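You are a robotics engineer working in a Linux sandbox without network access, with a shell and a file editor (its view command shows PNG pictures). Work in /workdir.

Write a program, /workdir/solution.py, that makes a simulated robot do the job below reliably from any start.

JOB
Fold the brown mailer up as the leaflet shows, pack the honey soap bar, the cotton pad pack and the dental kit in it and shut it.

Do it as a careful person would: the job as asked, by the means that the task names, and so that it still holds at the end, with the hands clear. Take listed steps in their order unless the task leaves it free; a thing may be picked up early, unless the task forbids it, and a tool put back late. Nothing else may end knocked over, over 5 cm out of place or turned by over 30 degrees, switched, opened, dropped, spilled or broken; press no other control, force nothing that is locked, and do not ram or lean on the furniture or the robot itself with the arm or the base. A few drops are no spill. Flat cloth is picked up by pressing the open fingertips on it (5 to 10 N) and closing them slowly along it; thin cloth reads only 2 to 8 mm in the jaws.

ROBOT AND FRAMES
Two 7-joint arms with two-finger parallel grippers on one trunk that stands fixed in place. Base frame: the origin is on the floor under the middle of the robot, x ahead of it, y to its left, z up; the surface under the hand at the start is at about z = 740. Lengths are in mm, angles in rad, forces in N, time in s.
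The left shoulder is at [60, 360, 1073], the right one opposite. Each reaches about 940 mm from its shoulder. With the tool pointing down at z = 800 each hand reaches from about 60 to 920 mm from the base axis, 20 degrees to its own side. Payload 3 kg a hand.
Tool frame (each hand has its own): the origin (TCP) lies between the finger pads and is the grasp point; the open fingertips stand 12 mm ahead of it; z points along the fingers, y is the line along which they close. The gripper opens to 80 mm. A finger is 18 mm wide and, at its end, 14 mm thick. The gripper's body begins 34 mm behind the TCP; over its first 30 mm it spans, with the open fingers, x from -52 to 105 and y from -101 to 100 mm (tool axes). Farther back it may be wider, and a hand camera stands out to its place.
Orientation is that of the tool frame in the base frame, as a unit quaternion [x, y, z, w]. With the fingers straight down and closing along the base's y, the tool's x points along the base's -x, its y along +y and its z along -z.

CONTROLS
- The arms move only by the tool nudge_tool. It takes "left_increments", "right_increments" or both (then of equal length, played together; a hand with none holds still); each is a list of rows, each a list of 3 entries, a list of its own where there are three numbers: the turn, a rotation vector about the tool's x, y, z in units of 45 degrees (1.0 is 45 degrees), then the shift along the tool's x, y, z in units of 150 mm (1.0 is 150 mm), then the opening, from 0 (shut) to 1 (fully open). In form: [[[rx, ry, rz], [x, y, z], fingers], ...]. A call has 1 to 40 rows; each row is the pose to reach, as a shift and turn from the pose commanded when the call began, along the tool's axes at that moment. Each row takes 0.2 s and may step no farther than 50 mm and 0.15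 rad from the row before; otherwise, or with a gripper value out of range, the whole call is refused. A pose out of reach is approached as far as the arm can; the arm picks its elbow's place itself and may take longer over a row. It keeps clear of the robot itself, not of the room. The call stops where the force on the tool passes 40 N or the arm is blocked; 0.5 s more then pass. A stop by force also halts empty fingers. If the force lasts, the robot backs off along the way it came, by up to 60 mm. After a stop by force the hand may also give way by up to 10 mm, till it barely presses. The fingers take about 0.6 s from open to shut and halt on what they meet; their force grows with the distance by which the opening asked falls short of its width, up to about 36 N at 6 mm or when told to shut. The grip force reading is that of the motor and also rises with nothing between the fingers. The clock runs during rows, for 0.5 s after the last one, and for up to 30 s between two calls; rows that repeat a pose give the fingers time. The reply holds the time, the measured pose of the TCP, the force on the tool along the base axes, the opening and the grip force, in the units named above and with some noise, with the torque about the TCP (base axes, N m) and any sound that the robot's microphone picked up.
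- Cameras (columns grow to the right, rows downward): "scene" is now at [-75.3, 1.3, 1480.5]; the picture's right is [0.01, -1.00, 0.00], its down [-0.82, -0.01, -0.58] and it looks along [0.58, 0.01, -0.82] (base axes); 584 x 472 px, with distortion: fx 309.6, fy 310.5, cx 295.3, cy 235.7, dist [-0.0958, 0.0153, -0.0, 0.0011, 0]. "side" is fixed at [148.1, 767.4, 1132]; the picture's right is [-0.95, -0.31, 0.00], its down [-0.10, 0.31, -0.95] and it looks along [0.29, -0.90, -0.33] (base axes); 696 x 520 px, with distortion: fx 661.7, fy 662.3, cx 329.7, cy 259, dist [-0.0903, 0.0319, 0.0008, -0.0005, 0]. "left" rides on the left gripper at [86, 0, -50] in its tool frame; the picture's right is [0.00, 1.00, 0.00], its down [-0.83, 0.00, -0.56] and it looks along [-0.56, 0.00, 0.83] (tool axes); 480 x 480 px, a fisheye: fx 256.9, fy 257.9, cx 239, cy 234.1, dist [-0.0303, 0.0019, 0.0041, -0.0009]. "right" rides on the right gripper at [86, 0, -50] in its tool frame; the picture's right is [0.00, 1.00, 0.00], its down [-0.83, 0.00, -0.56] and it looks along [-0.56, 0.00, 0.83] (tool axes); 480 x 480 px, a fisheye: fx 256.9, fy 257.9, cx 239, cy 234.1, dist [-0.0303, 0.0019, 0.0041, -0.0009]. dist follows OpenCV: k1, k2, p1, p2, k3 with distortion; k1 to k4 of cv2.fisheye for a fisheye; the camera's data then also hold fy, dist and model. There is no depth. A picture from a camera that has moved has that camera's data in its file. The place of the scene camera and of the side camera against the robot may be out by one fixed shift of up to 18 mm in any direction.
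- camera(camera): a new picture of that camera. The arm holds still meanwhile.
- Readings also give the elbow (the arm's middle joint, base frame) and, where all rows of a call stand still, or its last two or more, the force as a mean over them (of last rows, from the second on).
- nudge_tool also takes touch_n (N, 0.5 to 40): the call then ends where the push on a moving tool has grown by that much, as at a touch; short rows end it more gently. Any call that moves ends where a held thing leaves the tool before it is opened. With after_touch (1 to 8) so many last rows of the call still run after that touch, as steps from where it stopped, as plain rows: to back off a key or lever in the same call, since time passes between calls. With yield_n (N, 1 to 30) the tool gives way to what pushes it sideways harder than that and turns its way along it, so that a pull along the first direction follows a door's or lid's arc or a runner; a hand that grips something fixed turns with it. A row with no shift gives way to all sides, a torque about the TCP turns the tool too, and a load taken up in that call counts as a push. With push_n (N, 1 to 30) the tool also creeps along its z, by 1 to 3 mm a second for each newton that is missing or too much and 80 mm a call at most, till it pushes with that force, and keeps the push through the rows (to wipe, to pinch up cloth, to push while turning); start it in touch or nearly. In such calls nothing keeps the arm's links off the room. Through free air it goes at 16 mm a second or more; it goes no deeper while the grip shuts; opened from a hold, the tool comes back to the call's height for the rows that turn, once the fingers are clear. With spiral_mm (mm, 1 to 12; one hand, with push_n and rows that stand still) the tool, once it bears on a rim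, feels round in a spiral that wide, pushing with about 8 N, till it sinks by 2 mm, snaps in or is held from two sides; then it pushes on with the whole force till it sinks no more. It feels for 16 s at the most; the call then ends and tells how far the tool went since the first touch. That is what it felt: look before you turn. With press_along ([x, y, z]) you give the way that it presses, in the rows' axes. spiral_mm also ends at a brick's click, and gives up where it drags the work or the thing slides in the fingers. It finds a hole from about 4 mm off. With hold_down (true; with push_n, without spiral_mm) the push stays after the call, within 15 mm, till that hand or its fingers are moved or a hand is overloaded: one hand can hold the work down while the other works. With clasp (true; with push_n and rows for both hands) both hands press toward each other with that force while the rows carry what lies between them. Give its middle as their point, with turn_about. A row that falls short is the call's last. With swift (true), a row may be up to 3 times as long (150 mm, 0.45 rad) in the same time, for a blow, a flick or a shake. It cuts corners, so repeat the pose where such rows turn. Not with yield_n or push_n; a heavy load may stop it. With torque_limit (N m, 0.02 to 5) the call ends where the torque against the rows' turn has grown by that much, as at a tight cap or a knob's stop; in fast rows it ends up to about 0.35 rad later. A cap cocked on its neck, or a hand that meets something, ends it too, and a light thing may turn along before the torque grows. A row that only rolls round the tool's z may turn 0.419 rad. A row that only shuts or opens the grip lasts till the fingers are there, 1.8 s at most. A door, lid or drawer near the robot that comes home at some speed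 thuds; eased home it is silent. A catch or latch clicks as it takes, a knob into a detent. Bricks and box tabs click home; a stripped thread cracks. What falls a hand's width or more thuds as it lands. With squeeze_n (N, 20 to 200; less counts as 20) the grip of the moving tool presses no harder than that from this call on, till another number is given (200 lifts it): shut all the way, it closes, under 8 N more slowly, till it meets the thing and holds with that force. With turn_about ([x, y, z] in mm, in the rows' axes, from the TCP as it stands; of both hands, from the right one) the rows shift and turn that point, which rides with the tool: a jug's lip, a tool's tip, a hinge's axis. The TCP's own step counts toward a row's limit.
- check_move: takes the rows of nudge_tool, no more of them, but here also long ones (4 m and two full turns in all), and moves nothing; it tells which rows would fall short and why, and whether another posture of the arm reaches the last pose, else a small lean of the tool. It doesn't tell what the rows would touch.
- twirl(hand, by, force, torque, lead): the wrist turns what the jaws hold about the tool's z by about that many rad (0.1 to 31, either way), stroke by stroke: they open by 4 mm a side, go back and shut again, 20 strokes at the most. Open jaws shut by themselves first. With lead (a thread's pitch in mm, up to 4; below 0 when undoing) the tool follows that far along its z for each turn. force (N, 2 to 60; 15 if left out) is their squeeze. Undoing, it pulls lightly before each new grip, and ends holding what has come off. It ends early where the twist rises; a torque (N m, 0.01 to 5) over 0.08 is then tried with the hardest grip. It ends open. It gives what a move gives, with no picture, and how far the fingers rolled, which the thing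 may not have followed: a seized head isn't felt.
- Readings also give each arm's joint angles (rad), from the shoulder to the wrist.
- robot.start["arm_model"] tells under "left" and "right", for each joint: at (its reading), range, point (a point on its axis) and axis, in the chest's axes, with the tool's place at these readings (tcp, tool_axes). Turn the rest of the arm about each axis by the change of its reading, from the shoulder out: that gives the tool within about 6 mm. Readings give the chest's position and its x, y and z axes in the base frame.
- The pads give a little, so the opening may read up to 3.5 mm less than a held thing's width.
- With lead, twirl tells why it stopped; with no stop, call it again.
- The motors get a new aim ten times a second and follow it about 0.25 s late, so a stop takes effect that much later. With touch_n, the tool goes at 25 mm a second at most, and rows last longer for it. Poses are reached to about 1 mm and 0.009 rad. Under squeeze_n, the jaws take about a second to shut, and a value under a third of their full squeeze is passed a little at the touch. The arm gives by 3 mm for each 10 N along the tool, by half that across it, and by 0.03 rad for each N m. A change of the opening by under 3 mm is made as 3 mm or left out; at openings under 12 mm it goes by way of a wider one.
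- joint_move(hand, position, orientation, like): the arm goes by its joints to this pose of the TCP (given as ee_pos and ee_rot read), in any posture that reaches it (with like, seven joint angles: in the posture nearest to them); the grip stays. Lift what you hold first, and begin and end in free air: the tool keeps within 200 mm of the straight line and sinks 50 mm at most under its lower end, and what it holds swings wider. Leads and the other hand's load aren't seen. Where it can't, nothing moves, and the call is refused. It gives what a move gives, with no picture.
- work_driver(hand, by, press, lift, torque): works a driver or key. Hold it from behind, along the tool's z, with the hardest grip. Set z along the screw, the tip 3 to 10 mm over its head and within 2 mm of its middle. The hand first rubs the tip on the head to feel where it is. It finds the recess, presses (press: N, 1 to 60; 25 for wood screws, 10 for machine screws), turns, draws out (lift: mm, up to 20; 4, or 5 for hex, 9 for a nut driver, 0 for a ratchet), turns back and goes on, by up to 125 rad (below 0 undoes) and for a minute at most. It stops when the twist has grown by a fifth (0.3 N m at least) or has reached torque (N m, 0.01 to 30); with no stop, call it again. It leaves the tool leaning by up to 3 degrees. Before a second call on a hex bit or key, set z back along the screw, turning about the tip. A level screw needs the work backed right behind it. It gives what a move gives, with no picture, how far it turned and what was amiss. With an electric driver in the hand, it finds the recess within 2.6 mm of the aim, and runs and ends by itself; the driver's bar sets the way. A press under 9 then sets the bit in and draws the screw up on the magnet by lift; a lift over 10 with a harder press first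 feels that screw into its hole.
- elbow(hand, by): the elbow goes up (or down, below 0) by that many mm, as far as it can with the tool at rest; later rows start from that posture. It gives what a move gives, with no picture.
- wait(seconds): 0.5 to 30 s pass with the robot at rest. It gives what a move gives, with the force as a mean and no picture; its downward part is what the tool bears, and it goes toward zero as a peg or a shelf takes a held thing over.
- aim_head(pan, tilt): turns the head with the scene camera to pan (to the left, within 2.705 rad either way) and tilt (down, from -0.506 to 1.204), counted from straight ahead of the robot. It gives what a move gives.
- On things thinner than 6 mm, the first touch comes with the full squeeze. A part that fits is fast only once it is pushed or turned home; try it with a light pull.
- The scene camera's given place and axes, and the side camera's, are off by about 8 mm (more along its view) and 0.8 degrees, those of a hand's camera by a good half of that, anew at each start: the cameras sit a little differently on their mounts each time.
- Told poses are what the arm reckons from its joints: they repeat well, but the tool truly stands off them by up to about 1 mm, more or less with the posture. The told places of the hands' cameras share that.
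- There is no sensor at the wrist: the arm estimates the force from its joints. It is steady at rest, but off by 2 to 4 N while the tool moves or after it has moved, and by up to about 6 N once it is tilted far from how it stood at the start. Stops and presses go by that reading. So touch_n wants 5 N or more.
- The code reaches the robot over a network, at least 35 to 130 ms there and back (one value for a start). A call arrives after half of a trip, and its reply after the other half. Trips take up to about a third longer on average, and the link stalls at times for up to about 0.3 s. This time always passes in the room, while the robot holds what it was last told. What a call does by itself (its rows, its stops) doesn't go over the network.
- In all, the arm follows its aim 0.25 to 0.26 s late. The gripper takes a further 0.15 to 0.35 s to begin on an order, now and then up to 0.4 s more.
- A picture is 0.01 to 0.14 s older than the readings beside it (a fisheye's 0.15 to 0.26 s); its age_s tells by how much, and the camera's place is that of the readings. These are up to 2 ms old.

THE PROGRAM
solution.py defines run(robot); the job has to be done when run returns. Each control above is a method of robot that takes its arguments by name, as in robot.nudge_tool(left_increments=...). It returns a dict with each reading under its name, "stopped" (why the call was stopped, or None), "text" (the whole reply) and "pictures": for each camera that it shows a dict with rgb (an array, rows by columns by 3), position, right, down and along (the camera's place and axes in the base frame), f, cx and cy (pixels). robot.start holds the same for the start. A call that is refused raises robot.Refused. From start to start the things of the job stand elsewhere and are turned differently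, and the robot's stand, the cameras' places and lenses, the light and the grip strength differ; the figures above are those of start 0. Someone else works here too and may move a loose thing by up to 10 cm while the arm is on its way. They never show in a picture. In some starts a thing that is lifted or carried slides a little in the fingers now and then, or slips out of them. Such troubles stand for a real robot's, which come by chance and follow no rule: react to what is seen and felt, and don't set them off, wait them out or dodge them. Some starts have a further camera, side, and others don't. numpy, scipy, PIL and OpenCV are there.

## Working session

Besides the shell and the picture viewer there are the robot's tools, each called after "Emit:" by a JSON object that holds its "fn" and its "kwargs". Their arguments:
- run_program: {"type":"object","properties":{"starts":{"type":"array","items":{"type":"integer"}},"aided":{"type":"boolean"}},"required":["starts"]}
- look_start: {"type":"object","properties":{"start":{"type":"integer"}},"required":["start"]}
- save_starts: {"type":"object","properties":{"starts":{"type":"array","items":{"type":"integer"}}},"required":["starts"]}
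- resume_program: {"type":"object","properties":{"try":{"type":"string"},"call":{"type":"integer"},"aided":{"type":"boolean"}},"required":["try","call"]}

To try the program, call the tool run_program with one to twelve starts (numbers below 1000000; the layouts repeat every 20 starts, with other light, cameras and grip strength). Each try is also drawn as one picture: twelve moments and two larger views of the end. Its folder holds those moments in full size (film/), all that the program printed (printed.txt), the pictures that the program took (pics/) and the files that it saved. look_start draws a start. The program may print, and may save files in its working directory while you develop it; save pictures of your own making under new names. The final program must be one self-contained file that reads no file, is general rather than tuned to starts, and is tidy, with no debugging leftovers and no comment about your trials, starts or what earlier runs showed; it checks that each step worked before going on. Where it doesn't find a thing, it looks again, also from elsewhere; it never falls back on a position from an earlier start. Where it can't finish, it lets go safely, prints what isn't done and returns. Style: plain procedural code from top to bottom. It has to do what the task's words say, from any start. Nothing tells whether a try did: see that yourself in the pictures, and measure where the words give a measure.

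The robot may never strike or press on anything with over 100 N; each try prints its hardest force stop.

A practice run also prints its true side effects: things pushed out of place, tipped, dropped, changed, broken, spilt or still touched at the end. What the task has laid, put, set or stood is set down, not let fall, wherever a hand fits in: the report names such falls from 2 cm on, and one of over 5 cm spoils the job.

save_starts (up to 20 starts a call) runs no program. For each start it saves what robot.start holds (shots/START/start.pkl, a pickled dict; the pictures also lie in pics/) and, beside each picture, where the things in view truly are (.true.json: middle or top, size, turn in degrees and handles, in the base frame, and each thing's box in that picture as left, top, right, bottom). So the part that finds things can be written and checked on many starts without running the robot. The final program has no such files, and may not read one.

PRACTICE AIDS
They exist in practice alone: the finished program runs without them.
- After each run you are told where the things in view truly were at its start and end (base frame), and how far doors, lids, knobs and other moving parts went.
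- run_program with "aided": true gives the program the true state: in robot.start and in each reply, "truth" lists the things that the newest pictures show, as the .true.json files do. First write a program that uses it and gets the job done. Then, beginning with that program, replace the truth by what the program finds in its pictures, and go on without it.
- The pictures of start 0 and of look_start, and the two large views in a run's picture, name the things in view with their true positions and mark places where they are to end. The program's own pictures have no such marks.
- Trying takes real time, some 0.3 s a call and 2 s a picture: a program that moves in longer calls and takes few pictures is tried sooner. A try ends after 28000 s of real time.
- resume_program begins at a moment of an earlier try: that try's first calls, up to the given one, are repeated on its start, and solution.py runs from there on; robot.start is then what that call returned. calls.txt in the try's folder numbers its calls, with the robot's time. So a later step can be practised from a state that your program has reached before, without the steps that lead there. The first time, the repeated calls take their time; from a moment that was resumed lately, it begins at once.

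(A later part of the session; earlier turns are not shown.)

```bash
cd /workdir; ls; ls dev dev/src; wc -l dev/src/*.py dev/*.py
```

```text
__pycache__
dev
pics
runs
shots
solution.py
start0
dev:
aid.py
aid_truth.py
build.sh
cam.py
dry.py
exp010.py
geom_truth.py
hd.py
kin.py
last.sh
last2.sh
lg.sh
lib0.py
main_exp.py
mk.sh
model.py
mont.py
prim.py
src
sum.sh
t_clear.py
t_elbow.py
t_map.py
x.py

dev/src:
a_geometry.py
b_motion.py
c0_camera.py
d_plan.py
e_steps.py
f_packing.py
g_main.py
   122 dev/src/a_geometry.py
   190 dev/src/b_motion.py
    58 dev/src/c0_camera.py
   106 dev/src/d_plan.py
   483 dev/src/e_steps.py
    46 dev/src/f_packing.py
    67 dev/src/g_main.py
   107 dev/aid.py
    29 dev/aid_truth.py
    27 dev/cam.py
    39 dev/dry.py
   112 dev/exp010.py
    15 dev/geom_truth.py
     4 dev/hd.py
    36 dev/kin.py
    97 dev/lib0.py
    14 dev/main_exp.py
    57 dev/model.py
    13 dev/mont.py
   309 dev/prim.py
    17 dev/t_clear.py
    41 dev/t_elbow.py
    22 dev/t_map.py
    25 dev/x.py
  2036 total
# NOTES (dev only)
Box frame: origin base centre on table, X box right, Y to lid, truth yaw = direction of X. Card 3 thick. Table z=740.
Hinges: front/back wall Y=-+57.5 (65 high); ears X=+-95 (to 148); outer wall X=+-98.3, top 163.3, inner 170.1 (to 232, tabs 235); lid Y=122.4; wings X=+-87 (to 141); tuck Y=234 (to 292)
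Leaflet: 2 front+back up, 3 ears, 4 sides up, 5 roll inner, 6 wings+tuck, 7 shut (tuck inside front wall)
Hand: body x+-20..32,y+-101,z-34..-100; black box x-52..-30,y+-16,z-50..-88; camera x75..105,y+-12,z-50..-88
Starts 7, 9, 12: blank turned far. Items: soap 66x44x18 yellow, pads 58x46x17 pink, dental 105x28x17 teal; inside zone 152x88
dev/: cam.py (project/rect), mont.py (montage), lib0.py (motion)
Facts: rows that fall short reset commanded pose to reached one (text has 'out of reach'). Force stop resets BOTH hands' commands. touch at step 2mm/row on table gave 40N stop -> go slower. Press stiffness ~2N/mm.
Right hand can't go low within ~270mm of its shoulder axis. Left stretched at ~(620,-170). Two vertical hands >=200mm apart.
Experiments: cat dev/lib0.py + main(robot) > solution.py ; dev/last.sh prints log. truth in every reply (16 things only).
Run 007: friction lift of flat edge WORKS (closed vertical finger side face, tip z~1, preload>=2mm; lateral stiffness 2.3N/mm) but holder must press the BASE panel itself (else weakest crease bends). push_n+hold_down holds well. touch step .7mm/row, touch_n 5 OK.
Ideas: gripping a raised panel & turning about its hinge needs no holder (table reacts). Side wall roll: pinch double wall to click. Tuck flap must be >=106deg to enter. Dental kit along X needs lid bent back (test range).
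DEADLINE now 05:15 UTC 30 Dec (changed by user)
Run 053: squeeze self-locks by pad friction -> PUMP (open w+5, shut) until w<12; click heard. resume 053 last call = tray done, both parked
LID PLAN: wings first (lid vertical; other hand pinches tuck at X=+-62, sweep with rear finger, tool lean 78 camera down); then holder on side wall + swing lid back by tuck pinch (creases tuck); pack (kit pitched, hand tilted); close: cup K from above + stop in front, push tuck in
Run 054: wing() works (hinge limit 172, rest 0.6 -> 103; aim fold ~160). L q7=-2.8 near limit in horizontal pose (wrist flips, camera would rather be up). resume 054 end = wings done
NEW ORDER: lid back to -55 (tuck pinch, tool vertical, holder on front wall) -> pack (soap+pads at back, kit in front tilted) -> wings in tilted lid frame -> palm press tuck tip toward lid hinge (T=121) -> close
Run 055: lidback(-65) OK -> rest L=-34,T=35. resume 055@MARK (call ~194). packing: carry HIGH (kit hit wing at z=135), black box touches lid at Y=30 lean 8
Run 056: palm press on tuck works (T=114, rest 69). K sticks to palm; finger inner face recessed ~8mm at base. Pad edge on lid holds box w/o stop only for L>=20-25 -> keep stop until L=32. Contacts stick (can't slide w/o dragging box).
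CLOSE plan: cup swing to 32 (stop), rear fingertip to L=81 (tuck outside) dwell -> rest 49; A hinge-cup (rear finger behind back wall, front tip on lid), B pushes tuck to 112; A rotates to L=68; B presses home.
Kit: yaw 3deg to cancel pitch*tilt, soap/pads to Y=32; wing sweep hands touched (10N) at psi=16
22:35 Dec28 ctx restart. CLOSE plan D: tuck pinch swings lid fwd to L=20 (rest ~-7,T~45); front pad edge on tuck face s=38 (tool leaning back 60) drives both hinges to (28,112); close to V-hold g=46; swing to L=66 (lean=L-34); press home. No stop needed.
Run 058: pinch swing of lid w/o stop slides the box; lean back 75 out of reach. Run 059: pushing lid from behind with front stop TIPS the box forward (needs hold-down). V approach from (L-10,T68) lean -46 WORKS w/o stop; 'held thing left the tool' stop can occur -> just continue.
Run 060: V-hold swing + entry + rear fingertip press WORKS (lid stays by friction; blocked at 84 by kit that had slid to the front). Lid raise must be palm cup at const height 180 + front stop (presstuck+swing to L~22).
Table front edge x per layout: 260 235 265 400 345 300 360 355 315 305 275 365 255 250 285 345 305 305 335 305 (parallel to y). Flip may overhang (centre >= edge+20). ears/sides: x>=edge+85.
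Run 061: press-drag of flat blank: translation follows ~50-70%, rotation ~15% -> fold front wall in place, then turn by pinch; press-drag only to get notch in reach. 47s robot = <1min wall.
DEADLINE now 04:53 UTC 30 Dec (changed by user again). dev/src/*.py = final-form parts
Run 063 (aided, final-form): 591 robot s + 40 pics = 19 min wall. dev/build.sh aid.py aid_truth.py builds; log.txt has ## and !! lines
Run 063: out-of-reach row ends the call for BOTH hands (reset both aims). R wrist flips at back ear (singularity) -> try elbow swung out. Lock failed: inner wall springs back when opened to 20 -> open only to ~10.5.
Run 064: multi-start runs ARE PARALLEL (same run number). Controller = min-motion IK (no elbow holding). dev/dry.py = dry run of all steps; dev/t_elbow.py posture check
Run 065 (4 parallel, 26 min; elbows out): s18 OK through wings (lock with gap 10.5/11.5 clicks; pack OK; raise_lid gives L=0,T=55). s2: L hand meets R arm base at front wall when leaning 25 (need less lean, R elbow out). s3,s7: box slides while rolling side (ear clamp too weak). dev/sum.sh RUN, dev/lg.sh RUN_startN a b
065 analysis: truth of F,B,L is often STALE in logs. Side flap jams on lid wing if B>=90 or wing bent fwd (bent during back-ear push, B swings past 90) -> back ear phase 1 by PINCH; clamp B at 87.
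```

```bash
cd /workdir; cat dev/src/a_geometry.py dev/src/b_motion.py dev/src/c0_camera.py
```

```text
"""Fold the brown mailer, pack the three goods in it and shut it.

Lengths are in mm and angles in degrees. Most poses are given in the mailer's frame: the origin lies
on the table under the middle of its floor, X points to its right, Y to the lid and Z up.
"""
from functools import partial

import cv2
import numpy as np
from scipy.spatial.transform import Rotation

X, Y, Z = np.eye(3)
HANDS = ('left', 'right')
SIDE = {'left': -1, 'right': 1}
OTHER = {'left': 'right', 'right': 'left'}
SHOULDER = {'left': np.array([60., 360.]), 'right': np.array([60., -360.])}
SHOULDER_HEIGHT = 1073.
WRIST_MIDDLE = {'left': 82., 'right': 255.}     # the camera's bearing in the middle of the wrist's range

# What is known at present: the last reading, the poses asked for, the mailer's place and folds.
S = {}


class Stopped(Exception):
    """A move ended early, or a check in the course of a step failed."""


class Unfinished(Exception):
    """A step did not succeed in the tries that it is given."""


# ---------------------------------------------------------------- geometry

HALF = 1.5                                      # half the card's thickness
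WALL_Y, SIDE_X, WALL_HEIGHT = 57.5, 98.3, 65.
LID_LENGTH, TUCK_LENGTH = 111.6, 58.5
LID_HINGE = np.array([0, WALL_Y, WALL_HEIGHT + HALF])
SOAP, PADS, KIT = 'honey soap bar', 'cotton pad pack', 'dental kit'
GOODS = {SOAP: (66., 44., 18.), PADS: (58., 46., 17.), KIT: (105., 28., 17.)}
MAP_STEP = 5.
MAP_X, MAP_Y = np.arange(150, 1150, MAP_STEP), np.arange(-800, 700, MAP_STEP)


def mirrored(half):
    return half + [(-x, y) for x, y in half[::-1]]


def blank_panels():
    """Each panel of the flat mailer: the panel that it hangs on, a point of that crease, the way away from
    the crease, and its corners."""
    panels = {'floor': (None, (0, 0), (0, 1), mirrored([(SIDE_X, -WALL_Y), (SIDE_X, WALL_Y)])),
              'front': ('floor', (0, -WALL_Y), (0, -1), mirrored([(95, -122.5), (95, -WALL_Y)])),
              'back': ('floor', (0, WALL_Y), (0, 1), mirrored([(95, WALL_Y), (95, 122.4)])),
              'lid': ('back', (0, 122.4), (0, 1), mirrored([(87, 122.4), (87, 234)])),
              'tuck': ('lid', (0, 234), (0, 1), mirrored([(81, 234), (81, 275), (75, 287), (63, 292.5)]))}
    ear = [(95, 60), (148, 60), (148, 103), (123, 120), (95, 121)]
    for hand, s in SIDE.items():
        for name, parent, corners in (
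                ('front ear', 'front', [(x, -y) for x, y in ear]), ('back ear', 'back', ear),
                ('wall', 'floor', [(SIDE_X, -58), (163.3, -58), (163.3, 58), (SIDE_X, 58)]),
                ('top', hand + ' wall', [(163.3, -56), (170.1, -56), (170.1, 56), (163.3, 56)]),
                ('inner', hand + ' top', [(170.1, -54), (232, -51), (232, 51), (170.1, 54)]),
                ('wing', 'lid', [(87, 125), (106, 131), (123, 141), (135, 156), (141, 173), (141, 207), (87, 227)])):
            panels[f'{hand} {name}'] = parent, (s * corners[0][0], 0), (s, 0), [(s * x, y) for x, y in corners]
    return panels


PANELS = blank_panels()


def turned_by(vector):
    return cv2.Rodrigues(np.radians(np.asarray(vector, float)))[0]


def rx(angle):
    return turned_by(angle * X)


def ry(angle):
    return turned_by(angle * Y)


def rz(angle):
    return turned_by(angle * Z)


def cos_sin(angle):
    return np.cos(np.radians(angle)), np.sin(np.radians(angle))


def wrap(angle, middle=0., period=360.):
    return (angle - middle + period / 2) % period - period / 2 + middle


def axes_from(z, x):
    """Tool axes with the fingers along z and the camera toward x."""
    z = np.asarray(z, float) / np.linalg.norm(z)
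    x = x - z * (x @ z)
    x = x / np.linalg.norm(x)
    return np.column_stack([x, np.cross(z, x), z])


def leaning(toward, lean=0.):
    """Fingers down, the camera on the side `toward` and the hand leaning that way."""
    return turned_by(np.cross(Z, toward) * lean) @ axes_from(-Z, toward)


def outward(hand, swivel=0., lean=0., roll=0.):
    """Fingers down and the camera on the hand's own side, swivelled to the front; roll leans the hand inward."""
    s = SIDE[hand]
    return leaning(rz(-s * swivel) @ (s * X), lean) @ rx(s * roll)


def between(keys, parts):
    """Evenly spaced values from each key to the next, without the first key."""
    keys = np.array(keys, float)
    return [a + (b - a) * k / parts for a, b in zip(keys, keys[1:]) for k in range(1, parts + 1)]


def lid_edge(lid):
    """The middle of the crease between lid and tuck flap; the lid stands upright at 0 and is shut at 90."""
    return LID_HINGE + LID_LENGTH * (rx(lid) @ Z)


# ---------------------------------------------------------------- moving the hands

TIPS = (0, 0, 12)                               # between the fingertips, in the tool's frame
FLANK = (-9, 0, 12)                             # the fingertips' edge that faces away from the camera
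PALM = -34

# Joint angles with the elbow up and with the elbow out. With it out, a hand can lean toward the robot
# without passing the pose in which forearm and hand are in line and the wrist flips.
POSTURES = {'left': ((0.6, 0., 0., 2.3, 0., 0.9, -0.45), (-0.8, 0.95, 1.7, 2.2, -0.95, 1.3, 0.2)),
            'right': ((0., -0.3, 0., 2.55, 0., 0.9, -1.3), (1.25, -1.1, -1.2, 2.45, -1., 1.45, -0.6))}


def measured(hand):
    reading = S['reading']
    return np.array(reading[hand + '_ee_pos'], float), Rotation.from_quat(reading[hand + '_ee_rot']).as_matrix()


def width(hand):
    return S['reading'][hand + '_gripper_width']


def mailer_frame(place=None):
    x, y, yaw = S['place'] if place is None else place
    return np.array([x, y, S['table']]), rz(yaw)


def at(point, axes, opening, spot=TIPS):
    """The pose that puts a spot of the tool on a point given in the mailer's frame."""
    origin, turn = mailer_frame()
    return origin + turn @ (np.asarray(point, float) - axes @ np.asarray(spot, float)), turn @ axes, opening


def shifted(hand, by, opening=None):
    """The pose last asked for, shifted along the mailer's axes."""
    position, axes, grip = S['aim'][hand]
    return position + mailer_frame()[1] @ np.asarray(by, float), axes, grip if opening is None else opening


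def give(hand):
    """How far the hand is pushed off its aim, along the mailer's axes."""
    return mailer_frame()[1].T @ (measured(hand)[0] - S['aim'][hand][0])


def off_aim(hand):
    (position, axes), aim = measured(hand), S['aim'][hand]
    return max(np.linalg.norm(position - aim[0]), 150 * Rotation.from_matrix(axes.T @ aim[1]).magnitude())


def swing_and_bearing(hand, axes):
    """Axes as a lean from the vertical and a bearing within the wrist's range, in radians."""
    pivot = np.cross(-Z, axes[:, 2])
    size = np.linalg.norm(pivot)
    swing = pivot / max(size, 1e-9) * np.arctan2(size, -axes[2, 2])
    camera = Rotation.from_rotvec(-swing).apply(axes[:, 0])
    bearing = wrap(np.degrees(np.arctan2(camera[1], camera[0])), WRIST_MIDDLE[hand])
    return np.array([swing[0], swing[1], np.radians(bearing)])


def rows_through(ways, step):
    """Short rows through the poses of one or both hands, slowing down toward the end."""
    now = {hand: S['aim'][hand] for hand in ways}
    rows = {hand: [] for hand in ways}
    count = max(len(way) for way in ways.values())
    for index in range(count):
        goal = {hand: way[min(index, len(way) - 1)] for hand, way in ways.items()}
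        start = {hand: swing_and_bearing(hand, now[hand][1]) for hand in ways}
        turn = {hand: swing_and_bearing(hand, goal[hand][1]) - start[hand] for hand in ways}
        distance = max(np.linalg.norm(goal[hand][0] - now[hand][0]) for hand in ways)
        angle = max(np.linalg.norm(turn[hand][:2]) + abs(turn[hand][2]) for hand in ways)
        parts = max(1, int(np.ceil(max(distance / step, angle / 0.14) - 1e-6)))
        shares = [k / parts for k in range(1, parts + 1)]
        if index == count - 1 and max(distance, 200 * angle) / parts > 12:
            shares = shares[:-1] + [1 - rest / parts for rest in (0.45, 0.17, 0.04, 0)]
        for hand in ways:
            position, _, opening = now[hand]
            for share in shares:
                swing = start[hand] + share * turn[hand]
                axes = Rotation.from_rotvec([*swing[:2], 0]).as_matrix() @ leaning(rz(np.degrees(swing[2])) @ X)
                rows[hand].append((position + share * (goal[hand][0] - position), axes,
                                   opening + share * (goal[hand][2] - opening)))
            now[hand] = rows[hand][-1]
    return rows


def increments(hand, rows):
    position, axes, _ = S['aim'][hand]
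    return [[(Rotation.from_matrix(axes.T @ turned).as_rotvec() / (np.pi / 4)).tolist(),
             (axes.T @ (moved - position) / 150).tolist(), float(np.clip(opening / 80, 0, 1))]
            for moved, turned, opening in rows]


def note(reading):
    S['reading'] = reading
    S['clicks'] += sum(line.count('click') for line in reading['text'].split('\n') if line.startswith('heard'))
    return reading


def move(ways, step=45., **options):
    """Take each hand named in `ways` through its poses. Returns whether an asked-for touch ended the move."""
    rows = rows_through({hand: way if isinstance(way, list) else [way] for hand, way in ways.items()}, step)
    done, total, resumed = 0, len(next(iter(rows.values()))), 0
    while done < total:
        part = {hand: rows[hand][done:done + 40] for hand in rows}
        reading = note(S['robot'].nudge_tool(
            **{hand + '_increments': increments(hand, part[hand]) for hand in part}, **options))
        S['aim'].update({hand: part[hand][-1] for hand in part})
        why = reading['stopped'] or ''
        missed = {hand: off_aim(hand) for hand in part}
        if not why and 'out of reach' in reading['text'] and max(missed.values()) > 12:
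            why = 'a pose is out of reach'
        for hand in HANDS:
            if why or f'{hand} hand out of reach' in reading['text']:
                S['aim'][hand] = (*measured(hand), S['aim'][hand][2])
        if not why:
            done += 40
        elif 'touch_n' in options and 'as much as' in why:
            return True
        elif 'left the tool' in why and not S['carrying'] and resumed < 6:
            # Card that slides between the fingertips while it is folded is reported as lost.
            hand, resumed = next(iter(part)), resumed + 1
            done += int(np.argmin([np.linalg.norm(row[0] - measured(hand)[0]) for row in part[hand]]))
        else:
            raise Stopped(why)
    return False


def set_fingers(hand, opening, rows=4, **options):
    move({hand: [shifted(hand, (0, 0, 0), opening)] * rows}, **options)


def wait(seconds):
    note(S['robot'].wait(seconds=seconds))


def touch_down(hand, reach):
    if not move({hand: shifted(hand, (0, 0, -reach))}, step=0.7, touch_n=5):
        raise Stopped('nothing is under the fingers')


def hold_down(hand, push, sideways=(0, 0)):
    """Press the card under the fingertips onto the table, without dragging it."""
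    touch_down(hand, 14)
    move({hand: [shifted(hand, (0, 0, -push / 3.2))] * 3}, step=3)
    felt = mailer_frame()[1].T @ np.array(S['reading'][hand + '_wrist_force'])
    move({hand: [shifted(hand, (felt - (*sideways, push)) / (4, 4, 2.6))] * 3}, step=3)


def parked(hand):
    """Above and beside the mailer, where the hand's camera sees it and no flap reaches."""
    origin, _ = mailer_frame()
    s = SIDE[hand]
    return origin + (-30, -s * 240, 282), leaning(rz(-s * 110) @ X), 80.


def park(*hands):
    move({hand: parked(hand) for hand in hands or HANDS})


def settle(hand, elbow_out):
    """Park the hand with its arm in a known posture, which also undoes a flipped wrist."""
    like, joints = np.array(POSTURES[hand][elbow_out]), np.array(S['reading'][hand + '_joint angles'])
    position, axes, _ = parked(hand)
    if np.abs(joints - like)[[1, 4, 5]].max() < 0.55:
        return
    try:
        note(S['robot'].joint_move(hand=hand, position=position.tolist(), like=like.tolist(),
                                   orientation=Rotation.from_matrix(axes).as_quat().tolist()))
    except S['robot'].Refused:
        return
    S['aim'][hand] = (*measured(hand), S['aim'][hand][2])


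def withdraw():
    """After a stop: let go of what is held and draw both hands back and up."""
    S['carrying'] = False
    for stage in range(3):
        for hand in HANDS:
            position, axes, _ = S['aim'][hand]
            if stage == 0:
                way = [(position, axes, min(80., width(hand) + 24))] * 4
            elif stage == 1:
                way = (position - 70 * axes[:, 2], axes, S['aim'][hand][2])
            else:
                way = (np.array([*position[:2], max(position[2], S['table'] + 270)]), axes, S['aim'][hand][2])
            try:
                move({hand: way}, step=15)
            except Stopped:
                continue


# ---------------------------------------------------------------- pictures

def shoot(camera):
    """A picture, with its tint (log red over green, log blue over green) and its log brightness."""
    view = dict(S['robot'].camera(camera=camera)['pictures'][camera], name=camera)
    red, green, blue = np.moveaxis(np.log(cv2.GaussianBlur(view['rgb'].astype(np.float32), (0, 0), 0.7) + 4), 2, 0)
    view['tint'] = np.dstack([red - green, blue - green, green])
    view['told axes'] = np.column_stack([view['right'], view['down'], view['along']])
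    view['hands'] = [(*measured(hand), width(hand)) for hand in HANDS]
    return view


def camera_pose(view):
    """The camera's place and axes, corrected for how it really sits on its mount."""
    error = S['mount'][view['name']]
    return view['position'] + view['told axes'] @ error[:3], view['told axes'] @ turned_by(error[3:])


def project(view, points):
    position, axes = camera_pose(view)
    x, y, z = np.moveaxis((points - position) @ axes, -1, 0)
    k = view['dist']
    if view['model'] == 'fisheye':
        radius = np.hypot(x, y) + 1e-9
        angle = np.minimum(np.arctan2(radius, z), 1.5)
        scale = angle * np.polyval([k[3], k[2], k[1], k[0], 1], angle ** 2) / radius
        u, v = x * scale, y * scale
    else:
        a, b = np.clip(x / np.maximum(z, 1), -1.5, 1.5), np.clip(y / np.maximum(z, 1), -1.5, 1.5)
        square = a * a + b * b
        scale = np.polyval([k[4], k[1], k[0], 1], square)
        u = a * scale + 2 * k[2] * a * b + k[3] * (square + 2 * a * a)
        v = b * scale + k[2] * (square + 2 * b * b) + 2 * k[3] * a * b
    return np.stack([view['cx'] + view['f'] * u, view['cy'] + view['fy'] * v], -1)


def sample(image, pixels):
    """The image's values at these pixels, and NaN outside it."""
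    flat = pixels.reshape(-1, 2).astype(np.float32)
    padded = np.resize(flat, (len(flat) // 1000 + 1, 1000, 2))
    values = cv2.remap(image, padded, None, cv2.INTER_LINEAR, borderValue=(np.nan,) * 4)
    return values.reshape(-1, *image.shape[2:])[:len(flat)].reshape(*pixels.shape[:-1], *image.shape[2:])


def commonest(tints):
    """The tint that most of these share."""
    tints = tints[np.isfinite(tints[:, 0])]
    middle = np.median(tints, axis=0)
    for radius in (0.12, 0.08, 0.06, 0.06):
        weights = np.exp(-np.sum((tints - middle)[:, :2] ** 2, axis=1) / radius ** 2) + 1e-12
        middle = np.average(tints, axis=0, weights=weights)
    return middle


def map_points(height=0.):
    return np.dstack([*np.meshgrid(MAP_X, MAP_Y, indexing='ij'), np.full((len(MAP_X), len(MAP_Y)), S['table'] + height)])
```

```bash
cd /workdir; cat dev/src/d_plan.py dev/src/f_packing.py dev/src/g_main.py
```

```text
# ---------------------------------------------------------------- room on the table

def filled(*parts):
    """Points that cover rectangles of the mailer's frame, each given as (half width, front, back)."""
    return np.array([(x, y) for half, front, back in parts for x in np.linspace(-half, half, int(half / 12) + 2)
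                     for y in np.linspace(front, back, int((back - front) / 24) + 2)])


FLAT_OUTLINE = filled((235, -58, 58), (148, -122, 207), (81, 207, 292))
WALLED_OUTLINE = filled((235, -58, 58), (148, -80, 207), (81, 207, 292))
OPEN_OUTLINE = filled((235, -58, 58), (148, -80, 170))
BOX_OUTLINE = filled((102, -60, 60), (90, 60, 110))

# For each stage of the work: the best place, how far from the table's edge the mailer's middle has to be,
# what has to be free round it, and where the left wrist gets farthest from its shoulder.
STAGES = {'swing': ((455, -165), 35, WALLED_OUTLINE, (-141, 201, 312)),
          'sides': ((490, -165), 95, OPEN_OUTLINE, (-141, 100, 240)),
          'packing': ((445, -130), 85, filled((215, -60, 60), (170, 60, 230)), (35, 20, 250)),
          'lid': ((445, -115), 85, BOX_OUTLINE, (34, 130, 385))}


def signed_distance(mask):
    inner, outer = (cv2.distanceTransform(np.uint8(m), cv2.DIST_L2, 5) for m in (mask, ~mask))
    return (inner - outer) * MAP_STEP


def map_table(view):
    """Find the table's top and all that stands on it but the mailer."""
    points = map_points()
    tint = sample(view['tint'], project(view, points))
    glaring = tint[..., 2] > np.log(248)
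    tint = tint - commonest(tint[(abs(points[..., 0] - 650) < 250) & (abs(points[..., 1]) < 550)])
    tint = cv2.GaussianBlur(np.nan_to_num(tint, nan=1.), (0, 0), 0.8)
    bare = (abs(tint[..., 0]) < 0.09) & (abs(tint[..., 1]) < 0.12) & (abs(tint[..., 2] + 0.25) < 0.6) & ~glaring
    count, labels, stats, _ = cv2.connectedComponentsWithStats(
        cv2.morphologyEx(np.uint8(bare), cv2.MORPH_OPEN, np.ones((5, 5))))
    large = np.isin(labels, [k for k in range(1, count) if stats[k, cv2.CC_STAT_AREA] > 0.2 * stats[1:, cv2.CC_STAT_AREA].max()])
    top = np.zeros(bare.shape, np.uint8)
    cv2.fillConvexPoly(top, cv2.convexHull(cv2.findNonZero(np.uint8(large))), 1)
    S['inside'] = signed_distance(top > 0)
    mailer = np.zeros(bare.shape, np.uint8)
    mailer[cells(spread(S['place'][None], FLAT_OUTLINE)[0])] = 1
    card = (signed_distance(mailer == 0) < 35) & (tint[..., 1] < 0.2)
    things = ~bare & ~card & (S['inside'] > 12)
    S['clear'] = signed_distance(cv2.morphologyEx(np.uint8(things), cv2.MORPH_OPEN, np.ones((3, 3))) == 0)


def spread(places, points):
    """Where points of the mailer's frame lie on the table, for each of these places."""
    (c, s), (x, y) = cos_sin(places[:, 2:]), np.asarray(points, float)[:, :2].T
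    return np.dstack([places[:, :1] + c * x - s * y, places[:, 1:2] + s * x + c * y])


def cells(points):
    return tuple(np.clip(np.rint((points[..., k] - axis[0]) / MAP_STEP).astype(int), 0, len(axis) - 1)
                 for k, axis in enumerate((MAP_X, MAP_Y)))


def shortfall(kind, places, points, margin):
    """By how much the points fail to lie `margin` inside the table's edge, or clear of other things."""
    return np.maximum(margin - S[kind][cells(spread(places, points))].min(axis=1), 0)


def place_costs(stage):
    """Places for the mailer, the last being where it is now, and how badly each suits this stage."""
    ideal, from_edge, outline, wrist = STAGES[stage]
    places = np.array([(x, y, yaw) for x in range(380, 601, 10) for y in range(-360, -59, 10)
                       for yaw in (-96, -91, -86, -81, -76)], float)
    places = np.vstack([places, [*S['place'][:2], wrap(S['place'][2], -90)]])
    reach = np.hypot(np.linalg.norm(spread(places, [wrist])[:, 0] - SHOULDER['left'], axis=1),
                     S['table'] + wrist[2] - SHOULDER_HEIGHT)
    cost = (np.linalg.norm(places[:, :2] - ideal, axis=1) / 8 + abs(places[:, 2] + 86) / 2
            + np.maximum(reach - 735, 0) + np.maximum(ideal[0] - 30 - places[:, 0], 0) / 2
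            + shortfall('inside', places, [(0, 0)], from_edge)
            + shortfall('clear', places, outline, 20) * (0.2 if stage == 'packing' else 1)
            + shortfall('clear', places, BOX_OUTLINE, 20))
    return places, cost


def best_place(stage):
    places, cost = place_costs(stage)
    return places[-1 if cost[-1] < cost.min() + 3 else np.argmin(cost)]


def well_placed(stage):
    _, cost = place_costs(stage)
    return cost[-1] < cost.min() + 12


def route(start, goal, outline):
    """Places from start to goal, by way of the detour that keeps the mailer clear of other things."""
    goal = np.array([*goal[:2], start[2] + wrap(goal[2] - start[2])])
    parts = int(np.clip(abs(goal[2] - start[2]) / 8, 4, 12))
    best = None
    for x in range(-120, 121, 30):
        for y in range(-120, 121, 30):
            for share in (0.5, 0.1, 0.9):
                halfway = np.array([*(start[:2] + goal[:2]) / 2 + (x, y), start[2] + share * (goal[2] - start[2])])
                way = np.array(between([start, halfway, goal], parts))
                cost = (np.hypot(x, y) / 30 + abs(share - 0.5) + shortfall('clear', way, outline, 12).mean() * 2
                        + shortfall('inside', way, [(0, 0)], 35).max())
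                if best is None or cost < best[0]:
                    best = cost, way
    return best[1]


# ---------------------------------------------------------------- packing

def packed(name):
    origin, turn = mailer_frame()
    x, y, z = turn.T @ (S['goods'][name][:3] - origin)
    return abs(x) < 80 and abs(y) < 50 and z < 45


def pick_pose(name, opening, above=0.):
    """The kit is taken across its width near one end, the other two across their length."""
    *centre, yaw = S['goods'][name]
    bearing, offset, lean = (yaw, 38, 17) if name == KIT else (yaw + 90, 14, 3)
    toward = rz(wrap(bearing, 45 if name == KIT else 130, 180)) @ X
    axes = leaning(toward, lean)
    return centre + offset * toward + above * Z - axes @ TIPS, axes, opening


def drop_pose(name, opening, above=0.):
    """The hand's body does not fit into the box, so it is rolled to reach deeper."""
    if name == KIT:
        return at((-38, -14, 43 + above), rz(-2.3) @ rx(8) @ outward('left'), opening)
    s = -1 if name == SOAP else 1
    return at((34 * s + 1, 18, 25 + above), outward('left', 90, 3, -10 * s), opening)


def pack(name, trial):
    size = GOODS[name][name == KIT]
    move({'left': pick_pose(name, 80, 110), 'right': shifted('right', (40, 0, 0))})
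    look_at_good(name)
    move({'left': [pick_pose(name, 80, 40), pick_pose(name, min(size + 24, 80), 14)]})
    if move({'left': pick_pose(name, min(size + 24, 80))}, step=3, touch_n=8):
        raise Stopped('the fingers landed on something')
    set_fingers('left', 0, 7, squeeze_n=20)
    if abs(width('left') - size) > 6:
        raise Stopped('it is not between the fingers')
    S['carrying'] = True
    over_box = drop_pose(name, 0, 90)
    beside_box = (over_box[0] + mailer_frame()[1] @ (-200, -30, 0), *over_box[1:])
    move({'left': [pick_pose(name, 0, 20), pick_pose(name, 0, 120), beside_box, over_box]}, step=30)
    move({'left': drop_pose(name, 0, 15)}, step=15)
    move({'left': drop_pose(name, 0)}, step=2, touch_n=6)
    S['carrying'] = False
    set_fingers('left', size + 7, 5)
    move({'left': [drop_pose(name, size + 7, 30), drop_pose(name, size + 7, 110)]}, step=15)


# ---------------------------------------------------------------- the job

def attempt(what, action, done, elbows_out=(), stage=None, tries=3):
    """Repeat an action till the pictures show that it has worked."""
    for trial in range(tries + 1):
        if done():
            return
        if trial == tries:
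            raise Unfinished(what)
        if stage:
            attempt('move the mailer', partial(move_mailer, stage), partial(well_placed, stage), elbows_out)
        try:
            for hand in HANDS:
                settle(hand, hand in elbows_out)
            action(trial)
            park()
        except Stopped as why:
            print(f'{what}: {why}')
            withdraw()
            for hand in HANDS:
                settle(hand, hand in elbows_out)
        look(what)


def fold_box():
    fold = S['fold']
    attempt('slide the mailer within reach', slide_flat, lambda: np.linalg.norm(slide_needed()) < 15, tries=4)
    attempt('fold up the front wall', fold_front_wall, lambda: fold['front'] > 55, ['right'], tries=4)
    attempt('turn the mailer', turn_mailer, lambda: abs(wrap(S['place'][2] + 90)) < 40)
    attempt('fold up the back wall', fold_back_wall, lambda: fold['back'] > 56, HANDS)
    for hand in ('right', 'left'):
        attempt(f'fold in the {hand} ears', partial(fold_ears, hand), partial(ears_folded, hand), HANDS, 'sides')
    for hand in ('right', 'left'):
        attempt(f'crease the {hand} side', partial(crease_side, hand), lambda: fold[hand + ' wall'] > 20, HANDS, 'sides')
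        attempt(f'lock the {hand} side', partial(fold_side, hand), partial(side_locked, hand), HANDS, 'sides')


def pack_goods():
    attempt('bend the lid back', bend_lid_back, lambda: S['fold']['lid'] < -28, HANDS)
    for name in GOODS:
        attempt(f'pack the {name}', partial(pack, name), partial(packed, name), ['right'], tries=5)


def shut_box():
    fold = S['fold']
    for hand in ('right', 'left'):
        attempt(f'fold the {hand} wing', partial(fold_wing, hand), lambda: fold[hand + ' wing'] > 86, (), 'lid')
    attempt('raise the lid', raise_lid, lambda: fold['lid'] > -18 and fold['tuck'] > 45, ['right'])
    attempt('put the tuck flap in', shut_lid, lambda: fold['lid'] > 70 and fold['tuck'] > 80, ['right'])
    attempt('press the lid home', press_lid, lambda: fold['lid'] > 87.5, ['right'])


def run(robot):
    S.update(robot=robot, reading=robot.start, clicks=0, carrying=False, locked=set(), table=740., goods={},
             fold=dict.fromkeys(PANELS, 0.), mount={camera: np.zeros(6) for camera in ('scene', *HANDS)})
    S['aim'] = {hand: (*measured(hand), width(hand)) for hand in HANDS}
    try:
        survey()
        fold_box()
        pack_goods()
        shut_box()
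        print('The mailer is folded, packed and shut.')
    except (Stopped, Unfinished) as what:
        withdraw()
        print(f'Not done: {what}, and the steps after it.')
```

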